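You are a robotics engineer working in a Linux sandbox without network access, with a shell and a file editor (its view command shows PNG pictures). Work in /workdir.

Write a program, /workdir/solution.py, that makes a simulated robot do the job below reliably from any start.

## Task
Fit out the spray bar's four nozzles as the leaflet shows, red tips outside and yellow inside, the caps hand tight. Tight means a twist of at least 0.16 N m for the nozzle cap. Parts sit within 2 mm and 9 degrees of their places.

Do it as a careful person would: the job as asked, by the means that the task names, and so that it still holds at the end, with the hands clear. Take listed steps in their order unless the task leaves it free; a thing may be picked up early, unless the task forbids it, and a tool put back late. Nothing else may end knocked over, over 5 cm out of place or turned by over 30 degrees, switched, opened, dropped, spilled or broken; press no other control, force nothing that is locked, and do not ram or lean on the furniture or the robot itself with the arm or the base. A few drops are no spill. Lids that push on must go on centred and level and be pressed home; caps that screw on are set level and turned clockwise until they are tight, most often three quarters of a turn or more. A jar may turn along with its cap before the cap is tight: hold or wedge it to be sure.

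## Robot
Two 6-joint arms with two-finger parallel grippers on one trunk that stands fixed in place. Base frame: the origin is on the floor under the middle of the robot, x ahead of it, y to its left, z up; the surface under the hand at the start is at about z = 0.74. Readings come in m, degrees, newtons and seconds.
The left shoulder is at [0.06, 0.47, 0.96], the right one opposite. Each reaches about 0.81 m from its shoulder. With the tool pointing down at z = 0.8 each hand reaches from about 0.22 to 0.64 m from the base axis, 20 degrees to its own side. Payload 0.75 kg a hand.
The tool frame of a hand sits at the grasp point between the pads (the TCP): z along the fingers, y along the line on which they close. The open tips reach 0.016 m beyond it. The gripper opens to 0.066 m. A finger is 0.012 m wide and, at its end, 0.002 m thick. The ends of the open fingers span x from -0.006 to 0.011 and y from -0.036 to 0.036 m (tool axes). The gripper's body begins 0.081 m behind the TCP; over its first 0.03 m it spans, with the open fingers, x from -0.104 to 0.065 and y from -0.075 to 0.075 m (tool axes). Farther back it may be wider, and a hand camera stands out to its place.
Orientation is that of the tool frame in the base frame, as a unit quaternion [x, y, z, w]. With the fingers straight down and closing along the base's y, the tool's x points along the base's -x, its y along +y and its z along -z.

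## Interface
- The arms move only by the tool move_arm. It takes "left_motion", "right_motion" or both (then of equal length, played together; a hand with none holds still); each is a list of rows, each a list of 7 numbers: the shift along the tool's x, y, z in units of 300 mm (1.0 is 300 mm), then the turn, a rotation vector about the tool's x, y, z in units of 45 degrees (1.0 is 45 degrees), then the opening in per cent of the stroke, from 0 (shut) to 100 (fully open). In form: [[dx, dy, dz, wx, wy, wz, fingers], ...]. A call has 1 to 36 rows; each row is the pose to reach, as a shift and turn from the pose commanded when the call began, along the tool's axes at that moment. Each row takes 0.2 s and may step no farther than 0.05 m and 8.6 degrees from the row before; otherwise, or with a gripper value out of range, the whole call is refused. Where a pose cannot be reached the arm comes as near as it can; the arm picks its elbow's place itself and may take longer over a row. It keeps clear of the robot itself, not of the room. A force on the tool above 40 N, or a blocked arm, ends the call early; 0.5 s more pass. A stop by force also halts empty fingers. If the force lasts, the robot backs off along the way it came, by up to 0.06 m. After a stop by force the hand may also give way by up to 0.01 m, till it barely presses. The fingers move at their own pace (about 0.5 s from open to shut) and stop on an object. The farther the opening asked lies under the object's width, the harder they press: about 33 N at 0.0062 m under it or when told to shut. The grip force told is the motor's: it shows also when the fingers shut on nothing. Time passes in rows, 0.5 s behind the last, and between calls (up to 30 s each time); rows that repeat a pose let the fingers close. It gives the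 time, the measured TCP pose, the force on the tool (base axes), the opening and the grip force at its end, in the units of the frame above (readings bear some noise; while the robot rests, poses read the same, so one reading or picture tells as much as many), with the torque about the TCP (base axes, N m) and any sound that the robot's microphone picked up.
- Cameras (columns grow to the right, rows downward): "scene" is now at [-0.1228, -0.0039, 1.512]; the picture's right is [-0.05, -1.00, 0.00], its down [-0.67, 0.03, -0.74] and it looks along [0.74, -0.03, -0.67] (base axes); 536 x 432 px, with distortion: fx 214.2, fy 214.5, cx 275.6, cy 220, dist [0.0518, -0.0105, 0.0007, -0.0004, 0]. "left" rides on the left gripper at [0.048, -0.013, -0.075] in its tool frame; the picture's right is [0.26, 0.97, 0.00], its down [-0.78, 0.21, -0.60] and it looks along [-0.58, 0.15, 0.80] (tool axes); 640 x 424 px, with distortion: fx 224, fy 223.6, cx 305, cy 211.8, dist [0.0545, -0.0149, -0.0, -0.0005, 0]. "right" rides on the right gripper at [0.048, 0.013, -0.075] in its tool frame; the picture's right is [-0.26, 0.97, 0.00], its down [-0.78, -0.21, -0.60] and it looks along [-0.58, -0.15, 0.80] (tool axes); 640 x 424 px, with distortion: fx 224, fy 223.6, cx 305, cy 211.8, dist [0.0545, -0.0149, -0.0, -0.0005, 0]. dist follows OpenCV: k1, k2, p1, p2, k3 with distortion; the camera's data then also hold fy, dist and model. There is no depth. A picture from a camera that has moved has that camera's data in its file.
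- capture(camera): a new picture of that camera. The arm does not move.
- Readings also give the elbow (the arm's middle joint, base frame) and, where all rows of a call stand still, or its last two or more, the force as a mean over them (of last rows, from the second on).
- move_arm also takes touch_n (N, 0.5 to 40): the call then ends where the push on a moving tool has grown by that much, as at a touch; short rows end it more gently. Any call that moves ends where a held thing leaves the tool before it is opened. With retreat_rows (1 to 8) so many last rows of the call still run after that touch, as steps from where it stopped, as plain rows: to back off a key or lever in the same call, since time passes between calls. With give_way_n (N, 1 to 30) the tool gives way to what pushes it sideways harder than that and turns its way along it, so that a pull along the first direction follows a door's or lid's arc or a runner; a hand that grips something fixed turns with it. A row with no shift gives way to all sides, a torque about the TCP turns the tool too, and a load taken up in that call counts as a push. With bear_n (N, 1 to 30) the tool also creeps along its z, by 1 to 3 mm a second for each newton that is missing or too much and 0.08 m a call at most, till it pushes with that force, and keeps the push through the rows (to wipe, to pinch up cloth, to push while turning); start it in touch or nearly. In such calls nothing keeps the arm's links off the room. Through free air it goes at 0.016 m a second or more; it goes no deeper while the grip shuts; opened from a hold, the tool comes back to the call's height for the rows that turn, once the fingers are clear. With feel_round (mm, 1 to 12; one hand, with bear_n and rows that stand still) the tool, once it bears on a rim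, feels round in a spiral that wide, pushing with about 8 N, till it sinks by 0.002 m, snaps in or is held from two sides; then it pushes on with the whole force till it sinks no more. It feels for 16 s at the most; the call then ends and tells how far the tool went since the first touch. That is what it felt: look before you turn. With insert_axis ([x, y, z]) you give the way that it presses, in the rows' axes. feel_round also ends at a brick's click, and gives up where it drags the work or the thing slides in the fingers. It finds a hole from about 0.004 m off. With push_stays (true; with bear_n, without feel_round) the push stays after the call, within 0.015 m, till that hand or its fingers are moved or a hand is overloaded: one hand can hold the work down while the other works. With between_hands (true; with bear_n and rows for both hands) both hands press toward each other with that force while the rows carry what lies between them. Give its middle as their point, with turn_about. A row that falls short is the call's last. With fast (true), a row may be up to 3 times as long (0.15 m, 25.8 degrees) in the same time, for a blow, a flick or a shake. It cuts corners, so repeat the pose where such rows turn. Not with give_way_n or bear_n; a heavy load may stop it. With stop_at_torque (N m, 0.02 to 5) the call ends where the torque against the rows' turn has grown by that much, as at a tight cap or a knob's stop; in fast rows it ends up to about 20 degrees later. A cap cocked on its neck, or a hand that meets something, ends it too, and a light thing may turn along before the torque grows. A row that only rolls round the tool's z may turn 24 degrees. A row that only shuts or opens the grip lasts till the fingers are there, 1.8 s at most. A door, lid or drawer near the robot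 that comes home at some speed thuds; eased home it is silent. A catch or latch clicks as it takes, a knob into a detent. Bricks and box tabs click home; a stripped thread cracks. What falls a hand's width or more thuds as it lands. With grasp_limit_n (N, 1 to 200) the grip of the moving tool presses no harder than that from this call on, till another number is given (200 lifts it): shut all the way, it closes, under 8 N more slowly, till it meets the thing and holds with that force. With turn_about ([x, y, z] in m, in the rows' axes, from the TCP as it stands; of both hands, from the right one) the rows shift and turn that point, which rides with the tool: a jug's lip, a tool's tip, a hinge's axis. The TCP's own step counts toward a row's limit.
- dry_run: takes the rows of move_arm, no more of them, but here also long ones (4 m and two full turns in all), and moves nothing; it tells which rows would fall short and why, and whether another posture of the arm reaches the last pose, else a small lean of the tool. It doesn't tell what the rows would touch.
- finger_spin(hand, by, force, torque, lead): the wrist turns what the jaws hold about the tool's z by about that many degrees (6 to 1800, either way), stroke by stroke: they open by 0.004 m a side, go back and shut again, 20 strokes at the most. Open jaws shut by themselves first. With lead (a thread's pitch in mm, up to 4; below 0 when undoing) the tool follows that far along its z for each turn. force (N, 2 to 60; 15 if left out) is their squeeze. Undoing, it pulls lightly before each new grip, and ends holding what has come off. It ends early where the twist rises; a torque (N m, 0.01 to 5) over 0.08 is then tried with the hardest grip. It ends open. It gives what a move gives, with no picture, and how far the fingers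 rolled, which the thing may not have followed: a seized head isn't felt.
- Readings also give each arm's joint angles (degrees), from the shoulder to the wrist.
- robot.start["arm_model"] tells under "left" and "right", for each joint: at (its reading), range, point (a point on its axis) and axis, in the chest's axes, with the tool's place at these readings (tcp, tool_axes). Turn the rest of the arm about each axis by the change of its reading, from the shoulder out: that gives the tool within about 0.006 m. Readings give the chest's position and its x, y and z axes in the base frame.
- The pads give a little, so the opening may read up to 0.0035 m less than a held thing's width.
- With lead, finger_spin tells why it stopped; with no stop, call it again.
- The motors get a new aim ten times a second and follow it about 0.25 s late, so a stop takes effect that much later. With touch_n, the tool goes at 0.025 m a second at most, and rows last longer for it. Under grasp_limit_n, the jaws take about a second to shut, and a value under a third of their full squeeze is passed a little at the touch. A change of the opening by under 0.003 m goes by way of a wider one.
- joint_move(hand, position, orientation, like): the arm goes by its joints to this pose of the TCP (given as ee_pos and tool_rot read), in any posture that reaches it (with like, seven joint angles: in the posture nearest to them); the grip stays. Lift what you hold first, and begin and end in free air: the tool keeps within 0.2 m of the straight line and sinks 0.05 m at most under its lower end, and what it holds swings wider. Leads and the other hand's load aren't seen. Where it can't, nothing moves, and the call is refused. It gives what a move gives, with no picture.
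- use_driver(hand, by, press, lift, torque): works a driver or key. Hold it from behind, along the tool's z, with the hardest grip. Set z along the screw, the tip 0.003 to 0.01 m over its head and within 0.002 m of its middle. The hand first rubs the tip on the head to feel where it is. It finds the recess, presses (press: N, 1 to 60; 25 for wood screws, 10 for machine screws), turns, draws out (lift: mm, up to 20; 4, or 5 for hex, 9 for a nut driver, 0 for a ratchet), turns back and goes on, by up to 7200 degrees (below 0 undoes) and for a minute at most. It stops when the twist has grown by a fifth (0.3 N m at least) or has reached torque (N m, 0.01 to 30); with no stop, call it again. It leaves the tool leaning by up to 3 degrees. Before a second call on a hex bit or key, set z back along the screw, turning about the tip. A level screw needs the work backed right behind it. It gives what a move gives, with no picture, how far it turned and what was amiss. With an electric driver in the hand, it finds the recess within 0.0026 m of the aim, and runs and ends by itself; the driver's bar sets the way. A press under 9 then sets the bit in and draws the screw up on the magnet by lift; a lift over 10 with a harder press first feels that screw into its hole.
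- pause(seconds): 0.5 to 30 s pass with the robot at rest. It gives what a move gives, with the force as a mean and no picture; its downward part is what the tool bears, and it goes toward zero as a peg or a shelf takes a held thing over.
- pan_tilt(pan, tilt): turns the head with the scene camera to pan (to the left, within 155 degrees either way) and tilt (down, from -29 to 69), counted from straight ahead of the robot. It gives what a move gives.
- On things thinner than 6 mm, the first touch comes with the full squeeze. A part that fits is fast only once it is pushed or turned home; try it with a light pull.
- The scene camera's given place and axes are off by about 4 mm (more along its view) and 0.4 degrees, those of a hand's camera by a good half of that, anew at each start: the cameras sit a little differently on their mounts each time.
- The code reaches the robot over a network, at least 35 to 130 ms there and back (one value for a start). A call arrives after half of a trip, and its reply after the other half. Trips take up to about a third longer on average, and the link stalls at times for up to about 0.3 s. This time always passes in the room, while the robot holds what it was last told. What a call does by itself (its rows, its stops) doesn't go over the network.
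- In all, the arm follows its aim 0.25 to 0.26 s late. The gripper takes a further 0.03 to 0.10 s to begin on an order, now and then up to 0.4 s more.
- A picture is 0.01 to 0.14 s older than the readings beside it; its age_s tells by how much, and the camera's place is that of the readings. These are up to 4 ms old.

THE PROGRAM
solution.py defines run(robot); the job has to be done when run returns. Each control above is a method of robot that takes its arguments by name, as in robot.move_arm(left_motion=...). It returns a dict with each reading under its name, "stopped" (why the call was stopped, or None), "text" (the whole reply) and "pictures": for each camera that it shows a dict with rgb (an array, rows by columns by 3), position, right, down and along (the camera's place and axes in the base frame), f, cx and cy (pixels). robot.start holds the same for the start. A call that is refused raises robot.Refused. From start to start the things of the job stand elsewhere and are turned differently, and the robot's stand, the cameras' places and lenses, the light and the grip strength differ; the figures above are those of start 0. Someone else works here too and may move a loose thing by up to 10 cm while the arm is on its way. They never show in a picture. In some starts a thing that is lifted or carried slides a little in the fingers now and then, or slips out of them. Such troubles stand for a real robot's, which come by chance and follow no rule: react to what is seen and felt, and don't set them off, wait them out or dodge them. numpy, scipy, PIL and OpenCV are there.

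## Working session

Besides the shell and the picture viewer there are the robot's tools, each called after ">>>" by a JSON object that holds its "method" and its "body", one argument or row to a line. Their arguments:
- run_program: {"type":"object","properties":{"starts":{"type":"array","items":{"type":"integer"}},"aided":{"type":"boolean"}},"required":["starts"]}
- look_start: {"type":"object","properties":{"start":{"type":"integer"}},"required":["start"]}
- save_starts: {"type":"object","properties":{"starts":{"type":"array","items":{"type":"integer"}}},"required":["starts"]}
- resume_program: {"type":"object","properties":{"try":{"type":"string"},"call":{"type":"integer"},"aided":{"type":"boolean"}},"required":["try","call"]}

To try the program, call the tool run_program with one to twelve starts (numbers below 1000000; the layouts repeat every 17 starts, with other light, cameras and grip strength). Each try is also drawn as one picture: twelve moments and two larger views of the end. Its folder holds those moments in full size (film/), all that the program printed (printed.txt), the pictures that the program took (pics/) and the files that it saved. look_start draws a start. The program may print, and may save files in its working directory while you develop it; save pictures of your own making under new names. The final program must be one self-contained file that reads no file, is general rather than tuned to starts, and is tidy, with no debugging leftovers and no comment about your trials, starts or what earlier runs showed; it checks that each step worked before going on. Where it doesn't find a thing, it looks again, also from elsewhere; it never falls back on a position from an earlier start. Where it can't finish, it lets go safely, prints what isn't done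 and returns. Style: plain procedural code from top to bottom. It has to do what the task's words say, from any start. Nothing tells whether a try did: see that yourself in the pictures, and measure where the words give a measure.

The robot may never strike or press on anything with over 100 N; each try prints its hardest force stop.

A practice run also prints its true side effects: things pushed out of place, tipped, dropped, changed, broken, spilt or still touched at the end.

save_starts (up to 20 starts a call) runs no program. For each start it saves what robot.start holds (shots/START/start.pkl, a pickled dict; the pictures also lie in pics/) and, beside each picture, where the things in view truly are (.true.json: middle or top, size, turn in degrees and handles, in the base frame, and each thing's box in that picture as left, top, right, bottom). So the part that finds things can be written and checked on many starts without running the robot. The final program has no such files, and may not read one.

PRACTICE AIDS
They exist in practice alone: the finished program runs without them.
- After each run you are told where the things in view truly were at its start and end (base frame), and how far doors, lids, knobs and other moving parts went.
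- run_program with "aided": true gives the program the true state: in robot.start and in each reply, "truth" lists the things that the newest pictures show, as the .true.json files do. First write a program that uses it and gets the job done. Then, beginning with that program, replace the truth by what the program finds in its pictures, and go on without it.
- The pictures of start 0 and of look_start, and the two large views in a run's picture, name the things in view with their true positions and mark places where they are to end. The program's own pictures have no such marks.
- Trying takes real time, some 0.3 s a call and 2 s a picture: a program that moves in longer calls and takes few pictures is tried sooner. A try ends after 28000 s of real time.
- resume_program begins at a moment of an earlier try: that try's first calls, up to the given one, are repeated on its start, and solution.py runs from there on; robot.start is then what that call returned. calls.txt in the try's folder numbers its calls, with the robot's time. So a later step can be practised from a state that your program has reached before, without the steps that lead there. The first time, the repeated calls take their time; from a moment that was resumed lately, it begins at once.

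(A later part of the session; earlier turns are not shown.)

```bash
cd /workdir && wc -l src/* && cat src/05_dev.py src/10_base.py src/40_motion.py
```

```text
   19 src/05_dev.py
  188 src/10_base.py
  100 src/20_shapes.py
   71 src/25_models.py
  146 src/30_edges.py
  174 src/40_motion.py
  164 src/50_looking.py
  168 src/60_finding.py
  166 src/70_planning.py
  224 src/80_handling.py
   60 src/85_screwing.py
  119 src/90_job.py
 1599 total
import os, pickle, time  #dev
LOG = []  #dev
def note(*words):  #dev
    with np.printoptions(precision=2, suppress=True, linewidth=200):  #dev
        print(*[round(float(w), 2) if isinstance(w, (float, np.floating)) else w for w in words], flush=True, **({"file": open("notes.txt", "a")} if "/runs/" in os.getcwd() else {}))  #dev
def trace(world, arm, kind, reply, view=None, **more):  #dev
    world["calls"] = world.get("calls", 0) + 1  #dev
    world["time"] = reply.get("time", world.get("time"))  #dev
    entry = dict(kind=kind, call=world["calls"], hand=arm["hand"], reply={k: v for k, v in reply.items() if k != "pictures"}, **{k: np.copy(arm[k]) for k in ("q", "aim", "way", "width")}, **more)  #dev
    if view is not None:  #dev
        world["shots"] = view["n"] = entry["n"] = world.get("shots", 0) + 1  #dev
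        entry["view"] = {k: v for k, v in view.items() if k not in ("smooth", "free")}  #dev
    LOG.append(entry)  #dev
    with open("log.pkl", "ab") as f: pickle.dump(entry, f)  #dev
def keep(world, name):  #dev
    pickle.dump({k: v for k, v in world.items() if k != "robot"}, open(name + ".pkl", "wb"))  #dev
def true(near, radius=14):  #dev
    found = [t for t in LOG[-1]["reply"].get("truth", []) if "spray bar" not in t["name"] and length(np.array(t.get("centre", [9, 9])[:2]) * 1000 - near[:2]) < radius]  #dev
    return "T:" + ";".join("%s %d,%d,%d t%d y%d" % (t["name"].replace("nozzle ", "").replace("swirl ", "")[:3], *np.rint(np.array(t["centre"]) * 1000), t["tilt"], t["yaw"]) for t in found)  #dev
"""Fit out the spray bar: strainers, swirl cores, tips, then caps screwed hand tight.

Lengths are in mm, joint angles in radians, and poses are 4 x 4 matrices in the base frame.
"""
from itertools import product

import cv2
import numpy as np
from scipy.linalg import block_diag
from scipy.spatial import ConvexHull
from scipy.spatial.transform import Rotation

HANDS = ("left", "right")
SIDE = {"left": 1.0, "right": -1.0}
JOINTS = [0, 1, 3, 4, 5, 6]  # the third of the seven readings is no joint
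X, Y, Z = np.eye(3)
STROKE = 66.0
FINGERTIP = np.array([3.4, 0.0, 16.0])  # middle of the fingers' ends, in the tool frame
UPPER_ARM, FOREARM, WRIST_TO_TOOL, ELBOW_SET = 305.8, 300.0, 200.0, 0.1958
TABLE_TOP = 740.0
DECK_FRONT, DECK_TOP = 178.0, 866.0  # the plate that carries the arms, with a margin


# ---------------------------------------------------------------- geometry

def unit(v):
    return v / np.maximum(np.linalg.norm(v, axis=-1, keepdims=True), 1e-12)


def length(v):
    return float(np.linalg.norm(v))


def angle_between(a, b):
    return float(np.degrees(np.arccos(np.clip(unit(a) @ unit(b), -1, 1))))


def azimuth(v):
    return float(np.degrees(np.arctan2(v[1], v[0])))


def wrapped(degrees):
    return (degrees + 180) % 360 - 180


def rotation(vector):
    return cv2.Rodrigues(np.asarray(vector, float))[0]


def rotation_vector(matrix):
    return Rotation.from_matrix(matrix).as_rotvec()


def turn(axis, degrees):
    return rotation(np.radians(degrees) * axis)


def pose(position=(0, 0, 0), axes=None):
    result = np.eye(4)
    result[:3, 3] = position
    if axes is not None:
        result[:3, :3] = axes
    return result


def inverse(frame):
    return pose(-frame[:3, 3] @ frame[:3, :3], frame[:3, :3].T)


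def apply(frame, points):
    return np.asarray(points) @ frame[:3, :3].T + frame[:3, 3]


def shifted(frame, shift):
    return pose(frame[:3, 3] + shift, frame[:3, :3])


def squared_up(matrix):
    u, _, vt = np.linalg.svd(matrix)
    return u @ vt


# ---------------------------------------------------------------- kinematics

def forward(arm, q):
    """The tool's pose at these joint angles, and its Jacobian."""
    frame, points, axes = np.eye(4), [], []
    for axis, point, change in zip(arm["axes"], arm["points"], q - arm["at"]):
        points.append(apply(frame, point))
        axes.append(frame[:3, :3] @ axis)
        step = rotation(axis * change)
        frame = frame @ pose(point - step @ point, step)
    frame = frame @ arm["tool"]
    axes = np.array(axes)
    return frame, np.vstack([np.cross(axes, frame[:3, 3] - np.array(points)).T, axes.T])


def refine_joints(arm, tool, q):
    """The joint angles close to q that give this tool pose."""
    scale = np.array([1, 1, 1, 200, 200, 200])
    for _ in range(12):
        frame, jacobian = forward(arm, q)
        error = scale * np.r_[tool[:3, 3] - frame[:3, 3],
                              rotation_vector(tool[:3, :3] @ frame[:3, :3].T)]
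        if length(error) < 0.01:
            break
        jacobian = jacobian * scale[:, None]
        q = q + np.linalg.solve(jacobian.T @ jacobian + 40 * np.eye(6), jacobian.T @ error)
    return q


def camera_pose(picture):
    axes = np.c_[picture["right"], picture["down"], picture["along"]]
    return pose(1000 * np.array(picture["position"]), squared_up(axes))


def tool_pose(reply, hand):
    return pose(1000 * np.array(reply[hand + "_ee_pos"]),
                Rotation.from_quat(reply[hand + "_tool_rot"]).as_matrix())


def make_arm(start, hand):
    """An arm's geometry, the corrections to it that pictures will tell, and its state."""
    model = start["arm_model"][hand]
    chest = pose(1000 * np.array(start["chest position"]), np.array(start["chest axes"]).T)
    tool = chest @ pose(1000 * np.array(model["tcp"]), squared_up(np.array(model["tool_axes"]).T))
    at = np.radians(model["at"])[JOINTS]
    arm = {
        "hand": hand, "at": at, "tool": tool,
        "limits": np.radians(model["range"])[JOINTS],
        "points": apply(chest, 1000 * np.array(model["point"])[JOINTS]),
        "axes": unit(np.array(model["axis"])[JOINTS] @ chest[:3, :3].T),
        "camera": inverse(tool @ pose(FINGERTIP)) @ camera_pose(start["pictures"][hand]),
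        "base": np.eye(4), "offsets": np.zeros(6), "end": pose(FINGERTIP),
        "q": at.copy(), "aim": tool_pose(start, hand), "way": np.zeros(6), "sag": 0.0,
        "width": 1000 * start[hand + "_grip_width"], "opening": STROKE, "load": None,
        "aim_known": False, "missed": [],
    }
    arm["signs"] = np.sign(forward(arm, np.zeros(6))[1][3:].sum(axis=0))
    return arm


def grip_pose(arm, q=None):
    """Where the middle between the fingers' ends truly is, with the tool's axes."""
    q = arm["q"] if q is None else q
    return arm["base"] @ forward(arm, q + arm["offsets"])[0] @ arm["end"]


def true_camera(arm, q):
    return grip_pose(arm, q) @ arm["camera"]


def hand_axes(heading, lean):
    """Fingers down and closing level, the camera toward the heading, the tips leaning that way."""
    return turn(Z, heading) @ turn(Y, -lean) @ np.diag([1.0, -1.0, -1.0])


def bearing(arm, point):
    return azimuth(point - arm["points"][1])


def solve_joints(arm, grip):
    """The joint readings that put the fingers' ends at this pose, or None if out of reach."""
    tool = inverse(arm["base"]) @ grip @ inverse(arm["end"])
    wrist = apply(tool, -WRIST_TO_TOOL * Z) - arm["points"][1]
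    cosine = (wrist @ wrist - UPPER_ARM ** 2 - FOREARM ** 2) / (2 * UPPER_ARM * FOREARM)
    if abs(cosine) > 0.99:
        return None
    bend, waist = np.arccos(cosine), np.arctan2(wrist[1], wrist[0])
    shoulder = (np.arctan2(length(wrist[:2]), wrist[2]) - ELBOW_SET
                - np.arctan2(FOREARM * np.sin(bend), UPPER_ARM + FOREARM * cosine))
    rest = (rotation(waist * Z) @ rotation((shoulder + bend + ELBOW_SET) * Y)).T @ tool[:3, :3]
    q = np.array([waist, shoulder, bend + ELBOW_SET, np.arctan2(rest[1, 2], rest[0, 2]),
                  np.arccos(np.clip(rest[2, 2], -1, 1)), np.arctan2(rest[2, 1], -rest[2, 0])])
    return refine_joints(arm, tool, q * arm["signs"]) - arm["offsets"]


def ease(arm, q):
    """Degrees by which a posture keeps from joint limits, a straight elbow and a straight wrist."""
    if q is None:
        return -1.0
    corners = apply(forward(arm, q)[0], np.vstack(HAND_BODY) + FINGERTIP)
    if ((corners[:, 0] < DECK_FRONT) & (corners[:, 2] < DECK_TOP)).any():
        return -1.0
    return float(np.degrees(min((q - arm["limits"][:, 0]).min(), (arm["limits"][:, 1] - q).min(),
                                0.5 * (q[2] - 0.5), q[4] - 0.2, 2.6 - q[2])))


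# ---------------------------------------------------------------- motion

CLEAR_HEIGHT = TABLE_TOP + 112
BOARD_TO_LEAFLET = 165.0


def take_readings(world, reply):
    for hand, arm in world["arms"].items():
        rough = np.radians(reply[hand + "_joint angles"])[JOINTS]
        arm["q"] = refine_joints(arm, tool_pose(reply, hand), rough)
        arm["width"] = 1000 * reply[hand + "_grip_width"]


def between(start, end, shift_step, turn_step):
    """Evenly spaced poses that lead from one pose to another."""
    shift, swing = end[:3, 3] - start[:3, 3], rotation_vector(end[:3, :3] @ start[:3, :3].T)
    count = int(np.ceil(max(1, length(shift) / shift_step, length(swing) / turn_step)))
    return [pose(start[:3, 3] + part * shift, rotation(part * swing) @ start[:3, :3])
            for part in np.arange(1, count + 1) / count]


def send(world, arm, aims, opening, **options):
    """Command these tool poses, one after the other; tells whether the twist stopped the arm."""
    arm["opening"] = arm["opening"] if opening is None else float(opening)
    aims = [aim for ends in zip([arm["aim"], *aims], aims) for aim in between(*ends, 48, 0.145)]
    for first in range(0, len(aims), 36):
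        batch = aims[first:first + 36]
        rows = [[*(step[:3, 3] / 300).round(8).tolist(),
                 *(np.degrees(rotation_vector(step[:3, :3])) / 45).round(8).tolist(),
                 100 * arm["opening"] / STROKE] for step in inverse(arm["aim"]) @ np.array(batch)]
        reply = world["robot"].move_arm(**{arm["hand"] + "_motion": rows}, **options)
        take_readings(world, reply)
        arm["aim"] = batch[-1]
        trace(world, arm, "move", reply, options=options)  #dev
        hindrance = reply["stopped"] or next((key for key in reply if "out of reach" in key), None)
        if hindrance:
            note("HINDRANCE", hindrance, reply.get(hindrance))  #dev
            arm["way"], arm["aim_known"] = np.zeros(6), False
            arm["aim"] = forward(arm, arm["q"] + lag(arm, arm["q"]))[0]
            if "torque grew" in hindrance:
                return True
            raise RuntimeError(f"the robot reports: {hindrance}")
    return False


def set_fingers(world, arm, opening, **options):
    send(world, arm, [arm["aim"]], opening, **options)


def lag(arm, q):
    """A joint's aim less its angle, by friction and sag; it depends on the way it last turned."""
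    reach = length((apply(forward(arm, q)[0], -WRIST_TO_TOOL * Z) - arm["points"][1])[:2])
    friction = np.array([0.12, 0.0018 * reach, 0.43, 0.17, 0.17, 0.17])
    return np.radians(arm["way"] * friction - [0, 0.33 + friction[1] + arm["sag"], 0.45, 0, 0.05, 0])


def drive(world, arm, path, opening=None, sinking=False, **options):
    """Take the arm through these joint angles, each aim leading by the joint's lag."""
    if any(q is None for q in path):
        raise RuntimeError(f"a pose is out of the {arm['hand']} arm's reach")
    aims = []
    for previous, q in zip([arm["q"], *path], path):
        arm["way"] = np.clip(0.7 * arm["way"] + 1500 * (q - previous), -1, 1)
        arm["way"][1] = 1 if sinking else arm["way"][1]
        aims.append(forward(arm, q + lag(arm, q))[0])
    return send(world, arm, aims, opening, **options)


def steering(arm, point):
    """Turns of the shoulder and the wrist that shift a point of the hand by 1 mm along each axis."""
    tool, jacobian = forward(arm, arm["q"] + arm["offsets"])
    lever = apply(tool @ arm["end"], point) - tool[:3, 3]
    rows = np.vstack([jacobian[:3] + np.cross(jacobian[3:].T, lever).T, jacobian[5]])
    turns = np.zeros((6, 3))
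    turns[[1, 3, 4, 5]] = np.linalg.inv(rows[:, [1, 3, 4, 5]])[:, :3]
    return turns.T


def nudge(world, arm, point, shifts):
    """Take a point of the hand through small shifts. The shoulder, which sticks, never rises."""
    turns = steering(arm, point)
    steps = np.asarray(shifts) @ turns
    steps -= np.outer(np.minimum(steps[:, 1], 0) / turns[2, 1], turns[2])
    drive(world, arm, list(arm["q"] + steps), sinking=steps[-1, 1] > 0.0003)


def straight_path(arm, start, end, pace):
    """Joint angles along the straight way between two poses of the fingers' ends."""
    path = [solve_joints(arm, grip) for grip in between(start, end, pace, 0.08)]
    return [q for q in path if q is not None] or [arm["q"]]


def glide(world, arm, grip, opening=None, pace=15.0):
    drive(world, arm, straight_path(arm, grip_pose(arm), grip, pace), opening)


def kept_clear(world, arm, q):
    """The posture q, with the hand moved over the bar and the deck, and in front of the leaflet."""
    wall = np.inf if world["board"] is None else world["board"][0, 3] + BOARD_TO_LEAFLET
    for _ in range(2):
        corners = apply(grip_pose(arm, q), np.vstack([np.zeros(3), *HAND_BODY]))
        floor = np.where(corners[:, 0] < DECK_FRONT + 25, DECK_TOP + 25, CLEAR_HEIGHT)
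        shift = min(0, wall - corners[:, 0].max()) * X + max(0, (floor - corners[:, 2]).max()) * Z
        rows = forward(arm, q)[1][:3, :3]
        q = q + np.r_[np.linalg.solve(rows.T @ rows + 900 * np.eye(3), rows.T @ shift), 0, 0, 0]
    return q


def raised(grip):
    return shifted(grip, max(0.0, CLEAR_HEIGHT - grip[2, 3]) * Z)


def reset_aim(world, arm):
    """Rise into free air, and give the arm an aim that is known exactly."""
    if grip_pose(arm)[2, 3] < CLEAR_HEIGHT:
        glide(world, arm, shifted(raised(grip_pose(arm)), 10 * Z))
    aim = forward(arm, arm["q"] + lag(arm, arm["q"]))[0]
    reply = world["robot"].joint_move(
        hand=arm["hand"], position=(aim[:3, 3] / 1000).tolist(),
        orientation=Rotation.from_matrix(aim[:3, :3]).as_quat().tolist(),
        like=np.degrees(np.insert(arm["q"], 2, 0.0)).tolist())
    arm["aim"], arm["aim_known"] = aim, True
    before = grip_pose(arm)  #dev
    take_readings(world, reply)
    trace(world, arm, "joint", reply); note("reset", arm["hand"], (grip_pose(arm) - before)[:3, 3])  #dev


def travel(world, arm, grip, opening=None):
    """Go up, over everything on the board, and straight down to this pose."""
    if solve_joints(arm, grip) is None:
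        raise RuntimeError(f"a pose is out of the {arm['hand']} arm's reach")
    if not arm["aim_known"]:
        reset_aim(world, arm)
    here, arm["sag"] = grip_pose(arm), 0.0
    rise = straight_path(arm, here, raised(here), 20)
    descent = straight_path(arm, grip, raised(grip), 20)[::-1]
    change = descent[0] - rise[-1]
    ways = [kept_clear(world, arm, rise[-1] + part * change) for part in np.linspace(0, 1, 13)]
    steps = [inverse(forward(arm, a)[0]) @ forward(arm, b)[0] for a, b in zip(ways, ways[1:])]
    rows = np.cumsum([0] + [max(length(step[:3, 3]) / 28, length(rotation_vector(step[:3, :3])) / 0.09)
                            for step in steps])
    marks = np.linspace(0, rows[-1], int(rows[-1]) + 2)[1:-1]
    over = np.transpose([np.interp(marks, rows, joint) for joint in np.transpose(ways)])
    drive(world, arm, [*rise, *over, *descent, solve_joints(arm, grip)], opening)


def settle(world, arm, goal, point=np.zeros(3), tolerance=1.0):
    """Bring a point of the hand down to the goal in small steps; gives the error that is left."""
    for tries_left in range(5, -1, -1):
        error = goal - apply(grip_pose(arm), point)
        if arm["way"][1] > 0.95:
            lead = refine_joints(arm, arm["aim"], arm["q"]) - arm["q"] - lag(arm, arm["q"])
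            arm["sag"] = np.clip(arm["sag"] - np.degrees(lead[1]), -0.4, 0.5)
        if not tries_left or (length(error[:2]) < tolerance and error[2] > -1):
            world["settles"] = 5 - tries_left  #dev
            return error
        overshoot = np.clip(0.7 - 0.15 * error[2], 0.7, 2.3)
        count = 1 + int(length(error) / 3)
        nudge(world, arm, point, np.outer(np.arange(1, count + 1) / count, error + overshoot * Z))


def park(world, arm):
    """Go to the arm's own side, out of the other arm's way."""
    place = pose((330, 480 * SIDE[arm["hand"]], 960), hand_axes(180, 0))
    if length((grip_pose(arm) - place)[:3, 3]) > 40:
        travel(world, arm, place)


def make_way(world, arm):
    for other in world["arms"].values():
        if other is not arm:
            park(world, other)
```

```bash
cd /workdir && cat src/70_planning.py src/80_handling.py
```

```text
# ---------------------------------------------------------------- planning grasps

# Over a part's middle: where the fingers end if it stands, and where they pinch it if it lies.
GRIP_END = {"strainer": 8.0, "core": 1.0, "red": 0.0, "yellow": 0.0, "cap": -1.0}
PINCH = {"strainer": 10.0, "core": 1.5, "red": 1.5, "yellow": 1.5, "cap": 3.0}
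SLANT = {"strainer": 0, "core": -8, "red": -8, "yellow": -8, "cap": 0}  # as it enters a neck
TOPPLE = {"strainer": 9, "core": 35, "red": 28, "yellow": 28, "cap": 35}  # it rights itself from here
LEAN_RANGE = (-45, 40)


def hand_pieces(width):
    return [on_finger(FINGER, width, side) for side in (-1, 1)] + HAND_BODY


def headroom(world, arm, grip, width):
    """How far the hand keeps from the ground, the things beside the board, and the robot."""
    corners = apply(grip, np.vstack(hand_pieces(width)))
    away = np.linalg.norm(corners - grip[:3, 3], axis=1)
    ahead, beside, _ = on_board(world, corners).T
    floor = ground(world, corners, -2.0)
    floor[(np.abs(beside) > BOARD_HALF[1] + 90) & (away > 70) & (ahead > -BOARD_HALF[0])] += 30
    floor[corners[:, 0] < DECK_FRONT] = DECK_TOP
    floor[ahead > BOARD_TO_LEAFLET] = 1200
    from_shoulder = np.linalg.norm((corners - arm["points"][1])[:, :2], axis=1).min()
    return min((corners[:, 2] - floor - 0.04 * np.maximum(away - 25, 0)).min(), from_shoulder - 150)


def obstacles(world, point, but=None):
    """Points on the edges of all that stands near this point."""
    things = [(BOARD, world["board"])]
    things += [(PARTS[part["kind"]], part["place"]) for part in world["parts"] if part is not but]
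    points = np.vstack([apply(place, solid["rows"][:, 0])
                        for model, place in things for solid in model["solids"]])
    return points[np.linalg.norm(points - point, axis=1) < 220]


def clearance(grip, width, points):
    """How far the hand keeps from these points, less a margin that grows toward the wrist."""
    points = apply(inverse(grip), points)
    margin = 0.04 * np.maximum(np.linalg.norm(points, axis=1) - 25, 0)
    planes = [ConvexHull(piece).equations for piece in hand_pieces(width)]
    return min(((points @ plane[:, :3].T + plane[:, 3]).max(axis=1) - margin).min(initial=50.0)
               for plane in planes)


def reach_ease(arm, grip):
    """The ease of a pose and of the way straight down to it."""
    return min(ease(arm, solve_joints(arm, end)) for end in (grip, raised(grip)))


def merit(world, arm, grip, width, points):
    """How good a pose is to take or leave a part in; minus infinity if it can't be taken."""
    if headroom(world, arm, grip, width) < 0.5 or (easy := reach_ease(arm, grip)) < 3:
        return -np.inf
    room = clearance(grip, width, points)
    return 0.3 * min(easy, 15) + 1.5 * min(room, 5) + 8 * min(room - 2, 0)


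def is_level(part):
    return not 20 < tilt_of(part["place"]) < 160


def lowest_corner(grip):
    return apply(grip, FINGER_END)[:, 2].min()


def grasp_on(part, grasp):
    """The pose in which the fingers' ends pinch the end of the part that is toward the hand.

    A grasp is the hand's heading and lean, and by how much it keeps ahead of the part's middle.
    """
    (heading, lean, ahead), place, kind = grasp, part["place"], part["kind"]
    axes, middle = hand_axes(heading, lean), place[:3, 3] + ahead * turn(Z, heading) @ X
    if is_level(part):
        return pose(middle + GRIP_END[kind] * Z, axes) @ pose(np.clip(lean / 4, -5, 5) * X)
    toward_hand = -np.sign(place[:3, 2] @ axes[:, 2]) * place[:3, 2]
    grip = pose(middle + PINCH[kind] * toward_hand, axes) @ pose(3.5 * Z)
    floor = place[2, 3] - depth_below(kind, place[:3, :3])
    return shifted(grip, max(0.0, floor + 1.3 - lowest_corner(grip)) * Z)


def lean_to_stand(part, heading, lean):
    """The hand's lean at which the part, once taken like this, is upright."""
    axis = part["place"][:3, 2] @ turn(Z, heading)
    return wrapped(lean - np.degrees(np.arctan2(-axis[0], axis[2])))


def open_width(kind):
    return 2 * RADII[kind] + 13


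def plan_grasp(world, arm, part, leans, shifts=(0,)):
    """The best grasp with one of these leans and shifts, and its merit."""
    place, kind, choices = part["place"], part["kind"], [(-np.inf, ())]
    points = obstacles(world, place[:3, 3], part)
    if is_level(part):
        headings = dict.fromkeys(range(0, 360, 15), 0)
    else:
        headings = {azimuth(place[:3, 2]) + side + skew: abs(skew)
                    for side in (0, 180) for skew in range(-21, 22, 7)}
    for heading, lean, ahead in product(headings, leans, shifts):
        upright = lean_to_stand(part, heading, lean)
        beyond = abs(upright - np.clip(upright, *LEAN_RANGE))
        grip = grasp_on(part, (heading, lean, ahead))
        misses = sum(length((grip - other) / (1, 1, 1, 20)) < 1 for other in arm["missed"])
        cost = (0.15 * headings[heading] + 0.06 * abs(lean - 32) + 0.7 * abs(ahead) + 4 * misses
                + 0.15 * beyond + 3 * (beyond > TOPPLE[kind]))
        choices.append((merit(world, arm, grip, open_width(kind), points) - cost,
                        (heading, lean, ahead)))
    return max(choices)


def neck_top(world, index):
    return (world["bar"] @ NECKS[index])[:3, 3]


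def neck_heading(world, arm, index, lean):
    """The ease and heading of the best posture over a neck, with the camera on top."""
    top = neck_top(world, index)
    headings = bearing(arm, top) + np.array([-35, -25, -15, 15, 25, 35])
    return max((reach_ease(arm, pose(top + 3 * Z, hand_axes(heading, lean)) @ pose(2 * X)), heading)
               for heading in headings)


def fitting_leans(world, arm, kind, index):
    """The leans with which this arm may take an upright part so as to fit it on this neck."""
    return [lean for lean in (24, 32, 37, 41)
            if neck_heading(world, arm, index, lean + SLANT[kind])[0] > 3]


def free_spots(world, wanted):
    """Points on the front of the board, those with most room and near the wanted one first."""
    cells = np.mgrid[-120:11:13, -285:286:15, 0:1].reshape(3, -1).T
    points = apply(world["board"], cells)
    points = points[np.argsort(np.linalg.norm(points - wanted, axis=1))[:150]]
    others = obstacles(world, points[0])[:, :2]
    value = [min(np.linalg.norm(others - point[:2], axis=1).min(), 45) - 0.08 * length(point - wanted)
             for point in points]
    return points[np.argsort(value)[::-1]]


def plan_release(world, arm, kind, held, wanted, taker=None, leans=()):
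    """Where to set a held part down: upright if the hand can lean so far, else on its side.

    A part that ends upright is put where the taker, if there is one, can take it with these leans.
    """
    upright = np.degrees(np.arctan2(held[0, 2], -held[2, 2]))
    lean = np.clip(upright, *LEAN_RANGE)
    stands = abs(upright - lean) < TOPPLE[kind]
    if not stands:
        lean = np.clip(upright - 90 * np.sign(upright), *LEAN_RANGE)
    for spot in free_spots(world, wanted)[:40]:
        points, choices = obstacles(world, spot), []
        for swing in range(0, 360, 20) if stands else (-100, -80, 80, 100):
            axes = hand_axes(bearing(arm, spot) + swing, lean)
            place = pose(spot + depth_below(kind, axes @ held[:3, :3]) * Z, axes @ held[:3, :3])
            grip = place @ inverse(held)
            grip = shifted(grip, max(0.0, spot[2] + 1 - lowest_corner(grip)) * Z)
            choices.append((merit(world, arm, grip, open_width(kind), points), grip, place))
        value, grip, place = max(choices, key=lambda choice: choice[0])
        part = make_part(kind, pose(spot + half_height(kind) * Z) if stands else place, 1.0)
        if value > 6 and not (stands and taker and plan_grasp(world, taker, part, leans)[0] < 6):
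            return grip, part
    raise RuntimeError(f"there is no room to set a {kind} down")


# ---------------------------------------------------------------- handling

SEATS = {"strainer": -25.0, "core": -9.0, "red": 2.5, "yellow": 2.5, "cap": -1.0}  # over the neck's top
CARRY_FORCE = 10


def refit_part(world, view, part):
    """Bring a loose part's pose up to date from a close picture."""
    kind, place = part["kind"], part["place"]
    guesses, spread = [place], [2, 2, 0.3, 0.02, 0.02, 0.05]
    base = place[2, 3] - depth_below(kind, place[:3, :3])
    floor = TABLE_TOP + BOARD_THICK * (base > TABLE_TOP + BOARD_THICK / 2)
    if is_level(part) and abs(base - floor) < 5:
        guesses = resting_poses(kind, np.r_[place[:2, 3], floor], [180 * (tilt_of(place) > 90)])
        spread = [3, 3, 0, 0, 0, 0.2]
    part["place"], score = best_fit([view], PARTS[kind], guesses, spread, (9, 5, 3, 2),
                                    board_screen(world))
    note("  refit", view["n"], score, part["place"][:3, 3] - place[:3, 3])  #dev
    if score < LEAST_SCORE:
        raise RuntimeError(f"a {kind} is not where it was")


def in_hand(arm, view):
    """The pose of the held part in the fingers, from a picture and its last known pose there."""
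    kind, held = arm["load"]
    views = [{**view, "camera": arm["camera"]}]
    spread, reaches = [1.5, 0.3, 1.5, 0.03, 0.1, 0.1], (7, 4, 3, 2)
    guesses = [held @ pose(axes=turn(Z, yaw)) for yaw in (0, 20, 40)]
    found, score = best_fit(views, PARTS[kind], guesses, spread, reaches)
    if score < 0.6:
        guesses = [pose(held[:3, 3] + (x, 0, z), turn(Y, tilt) @ held[:3, :3])
                   for x in (-5, 0, 5) for z in (-4, 4) for tilt in (-50, -25, 0, 25, 50)]
        other = best_fit(views, PARTS[kind], guesses, spread, reaches)
        found, score = other if other[1] > score + 0.12 else (found, score)
    note("  in hand", view["n"], score, (found - held)[:3, 3], "turn", np.degrees(np.cross(held[:3, 2], found[:3, 2]))[1], true((grip_pose(arm) @ held)[:3, 3]))  #dev
    line_of_sight = unit(found[:3, 3] - arm["camera"][:3, 3])
    doubtful = np.clip((found - held)[:3, 3] @ line_of_sight, -1.5, 1.5)
    return shifted(found, -doubtful * line_of_sight)


def feel_ground(world, arm, grip, height):
    """Touch the ground, thought to be this far under the fingers at this pose, and rise again.

    Gives how much higher it is than was thought.
    """
    glide(world, arm, shifted(grip, -(height + 8) * Z), pace=4)
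    higher = lowest_corner(grip_pose(arm)) - lowest_corner(grip) + height
    note("  touch", higher)  #dev
    return higher if abs(higher) < 4 else 0.0


def come_again(world, arm, grip, opening=None):
    """Rise, and come down to just over this pose."""
    drive(world, arm, [solve_joints(arm, shifted(grip, height * Z))
                       for height in (3, 9, 15, 18, 18.5, 15, 11, 8, 6)], opening)


def pick(world, arm, part, grasp):
    """Take a part and lift it. A core is so low that the height of the grasp has to be felt."""
    kind, exact = part["kind"], part["kind"] == "core" and is_level(part)
    arm["missed"].append(grasp_on(part, grasp))
    make_way(world, arm)
    travel(world, arm, shifted(grasp_on(part, grasp), 26 * Z), open_width(kind) + 6)
    view = sight(world, arm)
    refit_part(world, view, part)
    grip = view["to_arm"] @ grasp_on(part, grasp)
    arm["opening"] = open_width(kind)
    if exact:
        level = grip[2, 3] + feel_ground(world, arm, grip, GRIP_END[kind] + half_height(kind))
        come_again(world, arm, grip)
    else:
        glide(world, arm, shifted(grip, 8 * Z), pace=4)
    for tries_left in (3, 2, 1, 0):
        view = sight(world, arm)
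        refit_part(world, view, part)
        grip = view["to_arm"] @ grasp_on(part, grasp)
        felt = (level - grip[2, 3] if exact else 0.0) * Z
        was = true(part["place"][:3, 3])  #dev
        error = settle(world, arm, grip[:3, 3] + felt, tolerance=1.3)
        note("  pick", arm["hand"], kind, np.round(grasp), "err", error, world["settles"], was)  #dev
        if length(error[:2]) > 3 or error[2] < -2.5:
            raise RuntimeError(f"the fingers did not get down to a {kind}")
        if not tries_left or error[2] < (1.0 if exact else 2.2):
            break
        come_again(world, arm, shifted(grip, felt))
    before = grip_pose(arm)  #dev
    set_fingers(world, arm, 0, grasp_limit_n=CARRY_FORCE)
    note("  closed", arm["width"], (grip_pose(arm) - before)[:3, 3])  #dev
    if arm["width"] < 6:
        raise RuntimeError(f"the fingers missed a {kind}")
    held = inverse(grip_pose(arm)) @ shifted(view["to_arm"], felt) @ part["place"]
    world["parts"] = [other for other in world["parts"] if other is not part]
    arm["missed"].pop()
    squaring = rotation(np.cross(held[:3, 2], unit(held[:3, 2] * (1, 0, 1))))
    arm["load"] = kind, pose(held[:3, 3] * (1, 0, 1), squaring @ held[:3, :3])
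    glide(world, arm, shifted(grip, 26 * Z), pace=7)


def set_down(world, arm, wanted, taker=None, leans=()):
    """Put the held part on a free spot of the board."""
    kind, held = arm["load"]
    grip, part = plan_release(world, arm, kind, held, wanted, taker, leans)
    travel(world, arm, shifted(grip, 12 * Z))
    view = sight(world, arm)
    place = grip @ in_hand(arm, view)
    gap = place[2, 3] - depth_below(kind, place[:3, :3]) - ground(world, place[:3, 3])
    grip = view["to_arm"] @ shifted(grip, np.clip(-gap, 0, 4) * Z)
    error = settle(world, arm, grip[:3, 3], tolerance=3)
    part["place"][:2, 3] = place[:2, 3] - error[:2]
    set_fingers(world, arm, open_width(kind))
    arm["load"] = None
    world["parts"].append(part)
    note("  set down", part["place"][:3, 3], "tilt", tilt_of(place), "gap", gap, error)  #dev
    glide(world, arm, shifted(grip, 26 * Z), pace=5)


def neck_in(world, view, index):
    """The middle of a neck's top, as this picture shows it."""
    world["bar"] = fit_pose([view], BAR, world["bar"], [0.3, 0.3, 0, 0, 0, 0.001], (3, 2))[0]
    place, match = fit_pose([view], NECK, world["bar"] @ NECKS[index], [0.3, 0.3, 0, 0, 0, 0], (3, 2))
    note("  neck", view["n"], view["fit"][0], "bar", on_board(world, world["bar"][:3, 3])[:2], "local", place[:2, 3] - neck_top(world, index)[:2], share_seen(match))  #dev
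    return place[:3, 3]


def hide_load(arm, view, held):
    kind = arm["load"][0]
    pixels = project(view["lens"], apply(inverse(arm["camera"]) @ held, PARTS[kind]["rows"][:, 0]))
    hull = cv2.convexHull(np.rint(pixels).astype(np.int32))
    cv2.fillConvexPoly(view["free"], hull, 0)
    cv2.polylines(view["free"], [hull], True, 0, 7)


def hover(world, arm, index):
    """Hold the part just over a neck; gives the neck's top and the part's foot in the fingers."""
    kind, held = arm["load"]
    lean = np.degrees(np.arctan2(held[0, 2], -held[2, 2])) + SLANT[kind]
    axes = hand_axes(neck_heading(world, arm, index, lean)[1], lean)
    foot = apply(held, -half_height(kind) * Z)
    travel(world, arm, pose(neck_top(world, index) + 20 * Z - axes @ foot, axes))
    for height in (9, 3.5):
        view = sight(world, arm)
        held = in_hand(arm, view)
        if angle_between(held[:3, 2], arm["load"][1][:3, 2]) > 12:
            arm["load"] = kind, held
            return None, None
        hide_load(arm, view, held)
        top = apply(view["to_arm"], neck_in(world, view, index))
        foot = apply(held, -half_height(kind) * Z)
        error = settle(world, arm, top + height * Z, foot, height / 3.5)
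        note("   top", top, "foot", foot, "err", error, world["settles"])  #dev
    arm["load"] = kind, held
    return top, foot


def lower_in(world, arm, kind, top, foot):
    """Lower the held part, circling lightly if it meets the rim; tells whether it went in.

    A slanted part dips its front edge into the bore first, and then slides ahead till it drops.
    """
    ahead = unit(grip_pose(arm)[:3, 2] * (1, 1, 0))
    axes = np.array([ahead, np.cross(Z, ahead), Z])
    depth = half_height(kind) - SEATS[kind]
    if kind in ("strainer", "core"):
        depth = lowest_corner(grip_pose(arm)) - apply(grip_pose(arm), foot)[2]
    slide = 0.8 * bool(SLANT[kind])
    for radius, slack in ((0, 1.3), (1.0, 2.0), (1.8, 2.8)):
        if radius:
            way = [(*offset, -depth - 2) for offset in [*circle(radius, 8)] * 2 + [(0, 0)] * 2]
        else:
            way = np.linspace((-slide, 0, 1.5), (slide, 0, -depth - 1), 7 + int(depth / 2))
        nudge(world, arm, foot, top - apply(grip_pose(arm), foot) + way @ axes)
        left = apply(grip_pose(arm), foot)[2] - top[2] + depth
        note("  down", kind, radius, axes @ (apply(grip_pose(arm), foot) - top), "left", left, look(world, arm)["n"], true(top))  #dev
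        if left < slack + (kind == "strainer"):
            return True
    return False


def insert(world, arm, index):
    """Bring the held part into or onto a neck, and let go of it once it has gone in."""
    kind = arm["load"][0]
    for _ in range(3):
        top, foot = hover(world, arm, index)
        if top is None:
            break
        above = shifted(grip_pose(arm), 8 * Z)
        if lower_in(world, arm, kind, top, foot):
            set_fingers(world, arm, arm["width"] + 5)
            arm["load"] = None
            note("  open", look(world, arm)["n"], true(top))  #dev
            glide(world, arm, above, 45, pace=5)
            return True
        glide(world, arm, above, pace=4)
    return False


def nearest_arm(world, point):
    return min(world["arms"].values(), key=lambda arm: length(point - arm["points"][1]))


def part_on_neck(world, kind, index):
    """Look at a neck from above and aslant; gives the part of this kind that is there, if any."""
    arm, views = nearest_arm(world, neck_top(world, index)), []
    heading = neck_heading(world, arm, index, 32)[1]
    make_way(world, arm)
    for back in (0, 70):
        point = neck_top(world, index) - back * turn(Z, heading) @ X
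        travel(world, arm, raised(pose(point, hand_axes(heading, 32))), 50)
        views.append(sight(world, arm))
    neck = fit_pose(views, BAR, world["bar"], [0.3, 0.3, 0, 0, 0, 0.001], (3, 2))[0] @ NECKS[index]
    walls = [(NECK_WALL, neck @ pose(axes=turn(Z, side))) for side in range(0, 360, 45)]
    seat = neck[:3, 3] + (SEATS[kind] - half_height(kind)) * Z
    others = resting_poses(kind, seat + (SEATS[kind] < 0) * -SEATS[kind] * Z, (0, 30))
    place, score = best_fit(views, PARTS[kind], resting_poses(kind, seat - 2.5 * (kind == "cap") * Z, [0]),
                            [0.5, 0.5, 1.5, 0, 0, 0.2], (5, 4, 3, 2), walls)
    other = best_fit(views, PARTS[kind], others, [2, 2, 3, 0.2, 0.2, 0.2], (6, 4, 3, 2), walls)
    note("  on neck", views[0]["n"], kind, score, (place - neck)[:3, 3] - SEATS[kind] * Z, "other", other[1], (other[0] - neck)[:3, 3] - SEATS[kind] * Z, tilt_of(other[0]), true(seat))  #dev
    if other[1] > score + 0.1:
        place, score = other
    part = make_part(kind, place, score)
    part["raised"] = place[2, 3] - neck[2, 3] - SEATS[kind]
    return part if score > 0.35 else None
```

```bash
cd /workdir && cat src/85_screwing.py src/90_job.py; cat x/common.py nt.sh
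```

```text
# ---------------------------------------------------------------- screwing a cap on

THREAD_DEPTH, THREAD_TURN = 5.0, 1080.0


def screw_pose(centre, heading, lean):
    return pose(centre + 2.5 * Z, hand_axes(heading, lean)) @ pose(3.5 * Z)


def heading_of(arm):
    return azimuth(np.cross(Z, grip_pose(arm)[:3, 1]))


def plan_strokes(arm, centre):
    """The swing to either side, and the lean, of the longest stroke around a cap."""
    choices, middle = [(0, 0)], bearing(arm, centre) + 180
    for lean in (-25, -32, -38):
        for swing in range(10, 61, 5):
            ends = [screw_pose(centre, middle + side, lean) for side in (-swing, 0, swing + 6)]
            if min(reach_ease(arm, end) for end in ends) > 3:
                choices.append((swing, lean))
    return max(choices)


def screw_on(world, index, sunk):
    """Turn a cap clockwise, stroke by stroke, till the twist stops the hand; gives the angle.

    The leaning hand swings around the cap's axis, and follows the cap down its thread.
    """
    centre = neck_top(world, index) + SEATS["cap"] * Z
    arm = max(world["arms"].values(), key=lambda arm: (plan_strokes(arm, centre),
                                                      arm is nearest_arm(world, centre)))
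    (swing, lean), middle = plan_strokes(arm, centre), bearing(arm, centre) + 180
    make_way(world, arm)
    travel(world, arm, shifted(screw_pose(centre, middle + swing + 6, lean), 22 * Z), 50)
    view = sight(world, arm)
    centre = apply(view["to_arm"], neck_in(world, view, index)) + SEATS["cap"] * Z
    glide(world, arm, screw_pose(centre + (3 - sunk) * Z, middle + swing + 6, lean), 46, pace=5)
    turned, stopped = 0.0, False
    while turned < 1.3 * THREAD_TURN and not stopped:
        depth = min(sunk + THREAD_DEPTH * turned / THREAD_TURN, THREAD_DEPTH)
        back = [(side, 3) for side in np.arange(wrapped(heading_of(arm) - middle), swing + 6, 6)]
        back += [(swing + side, side / 2) for side in (6, 4, 2, 0)]
        forth = [(side, 0) for side in np.arange(swing - 5, -swing - 1, -5)]
        back, forth = ([solve_joints(arm, screw_pose(centre + (lift - depth) * Z, middle + side, lean))
                        for side, lift in way] for way in (back, forth))
        drive(world, arm, back)
        set_fingers(world, arm, 0, grasp_limit_n=25 if sunk < THREAD_DEPTH / 2 else 200)
        if abs(arm["width"] - 2 * RADII["cap"]) > 5:
            raise RuntimeError("the fingers missed a cap")
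        first = heading_of(arm)
        e0 = (grip_pose(arm) - screw_pose(centre - depth * Z, first, lean))[:3, 3]  #dev
        stopped = drive(world, arm, forth, stop_at_torque=0.25)
        turned += wrapped(first - heading_of(arm))
        reply = LOG[-1]["reply"]; note("   stroke", arm["hand"], swing, lean, round(turned), e0, (grip_pose(arm) - screw_pose(centre - depth * Z, heading_of(arm), lean))[:3, 3], arm["width"], reply[arm["hand"] + "_ft_torque"][2], reply[arm["hand"] + "_wrist_force"], reply[arm["hand"] + "_grasp_force"])  #dev
        set_fingers(world, arm, 46)
    glide(world, arm, shifted(grip_pose(arm), 22 * Z), pace=5)
    return turned


# ---------------------------------------------------------------- the job

STEPS = [(kind, index) for kinds in (["strainer"] * 4, ["core"] * 4, ["red", "yellow", "yellow", "red"],
                                     ["cap"] * 4) for index, kind in enumerate(kinds)]


def choose_part(world, kind, count):
    """The leftmost of the likeliest loose parts of a kind, as the necks are served from the left."""
    parts = [part for part in world["parts"] if part["kind"] == kind and part["score"] > LEAST_SCORE]
    if not parts:
        raise RuntimeError(f"no loose {kind} was found")
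    parts.sort(key=lambda part: 0.001 * max(beyond_board(world, part["place"][:3, 3]), 70) - part["score"])
    return max(parts[:count], key=lambda part: part["place"][1, 3])


def best_grasp(world, part, leans, shifts=(0,)):
    """The best arm, with the merit of its grasp and the grasp, given the leans for each hand."""
    plans = {hand: plan_grasp(world, arm, part, leans[hand], shifts)
             for hand, arm in world["arms"].items()}
    hand = max(HANDS, key=plans.get)
    return world["arms"][hand], *plans[hand]


def restand(world, part, index):
    """Move a part that can't be fitted as it is: more upright, and nearer to the neck's arm."""
    upright = tilt_of(part["place"]) <= 20
    leans = (-15, 8, 30) if upright else (-45, -38, -28, -15, 8, 22, 33, 40)
    arm, value, grasp = best_grasp(world, part, dict.fromkeys(HANDS, leans), (-3, 0, 3))
    note("  indirect", value)  #dev
    if value == -np.inf:
        raise RuntimeError(f"a {part['kind']} is out of reach")
    pick(world, arm, part, grasp)
    taker = nearest_arm(world, neck_top(world, index))
    wanted = world["board"][:3, 3] * (1, 0, 1) + (-90, 110 * SIDE[arm["hand"]] * (taker is arm), 0)
    set_down(world, arm, wanted, taker, fitting_leans(world, taker, part["kind"], index))


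def bring_part(world, kind, index, count):
    """Put a loose part on a neck, or else bring it a step nearer to that."""
    part = choose_part(world, kind, count)
    centre = part["place"][:3, 3]
    if not part["inspected"] and (tilt_of(part["place"]) > 20 or -3 < beyond_board(world, centre) < 13):
        return inspect(world, nearest_arm(world, centre), part)
    leans = {hand: fitting_leans(world, arm, kind, index) * (tilt_of(part["place"]) <= 20)
             for hand, arm in world["arms"].items()}
    arm, value, grasp = best_grasp(world, part, leans)
    note("  direct", value)  #dev
    if value < 4:
        return restand(world, part, index)
    pick(world, arm, part, grasp)
    world["neck_visited"] = True
    if not insert(world, arm, index):
        world["neck_visited"] = False
        set_down(world, arm, centre)


def check_neck(world, kind, index):
    """Tell whether a part sits as it should; if not, screw it on further or take it off again."""
    part = part_on_neck(world, kind, index)
    if part is None:
        world["neck_visited"] = False
    elif part["raised"] > 3 or tilt_of(part["place"]) > 10:
        restand(world, part, index)
    elif kind == "cap":
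        sunk = np.clip(-part["raised"], 0, THREAD_DEPTH)
        return screw_on(world, index, sunk) < 45 and sunk > THREAD_DEPTH / 2
    else:
        return True
    return False


def clear_hands(world):
    """Put down what is still held, and open the fingers."""
    for arm in world["arms"].values():
        if arm["load"] and arm["width"] > 6:
            set_down(world, arm, grip_pose(arm)[:3, 3])
        elif arm["opening"] == 0:
            set_fingers(world, arm, arm["width"] + 12)
        arm["load"] = None


def do_step(world, kind, index, count):
    """Work on a neck till its next part sits; after a mishap the table is looked over anew."""
    world["neck_visited"] = False
    for _ in range(16):
        try:
            if not world["surveyed"]:
                clear_hands(world)
                take_stock(world)
                world["surveyed"] = True
                keep(world, "t%d" % world["done"]); note("call", world["calls"])  #dev
            if not world["neck_visited"]:
                bring_part(world, kind, index, count)
            if world["neck_visited"] and check_neck(world, kind, index):
                return True
        except (RuntimeError, world["robot"].Refused) as trouble:
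            print(f"Looking again, as {trouble}.")
            note("TROUBLE", trouble); world["troubles"] = world.get("troubles", 0) + 1  #dev
            if world["troubles"] > 4: return False  #dev
            world["surveyed"] = False
    return False


def work(world):
    for number, (kind, index) in enumerate(STEPS):
        if number < world["done"] or number >= world.get("until", 99): continue  #dev
        note("STEP", number, kind, index, "call", world["calls"], "time", world.get("time")); keep(world, "s%d" % number)  #dev
        if not do_step(world, kind, index, sum(other == kind for other, _ in STEPS[number:])):
            return
        world["done"] += 1


def run(robot):
    world = {"robot": robot, "arms": {hand: make_arm(robot.start, hand) for hand in HANDS},
             "board": None, "parts": [], "surveyed": False, "done": 0}
    world["calls"] = 0  #dev
    world.update(globals().get("EXTRA", {}))  #dev
    work(world)
    make_way(world, None)
def resume(robot,f):
    world=pickle.load(open('/workdir/runs/'+f+'.pkl','rb')); world['robot']=robot; world.pop('until',None)
    return world
#!/bin/bash
# nt.sh run fromstep tostep [grep -v pattern]
awk -v a=$2 -v b=$3 '/^STEP/{s=$2} s>=a&&s<=b' /workdir/runs/*$1/notes.txt | grep -v "^ [ -][-0-9]\|^board\|^fingers\|^reset\|^  neck\|^calib${4:+\\|$4}" | sed 's/  */ /g; s/\[ /[/g; s/ \]/]/g; s/str [0-9,-]*,78[45] t[0-9] y[-0-9]*;\?//; s/\( t[0-9]*\) y[-0-9]*/\1/g; s/\(\.[0-9]\)[0-9]\([] ]\)/\1\2/g; s/; the commanded pose.*//' | cut -c1-150
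```

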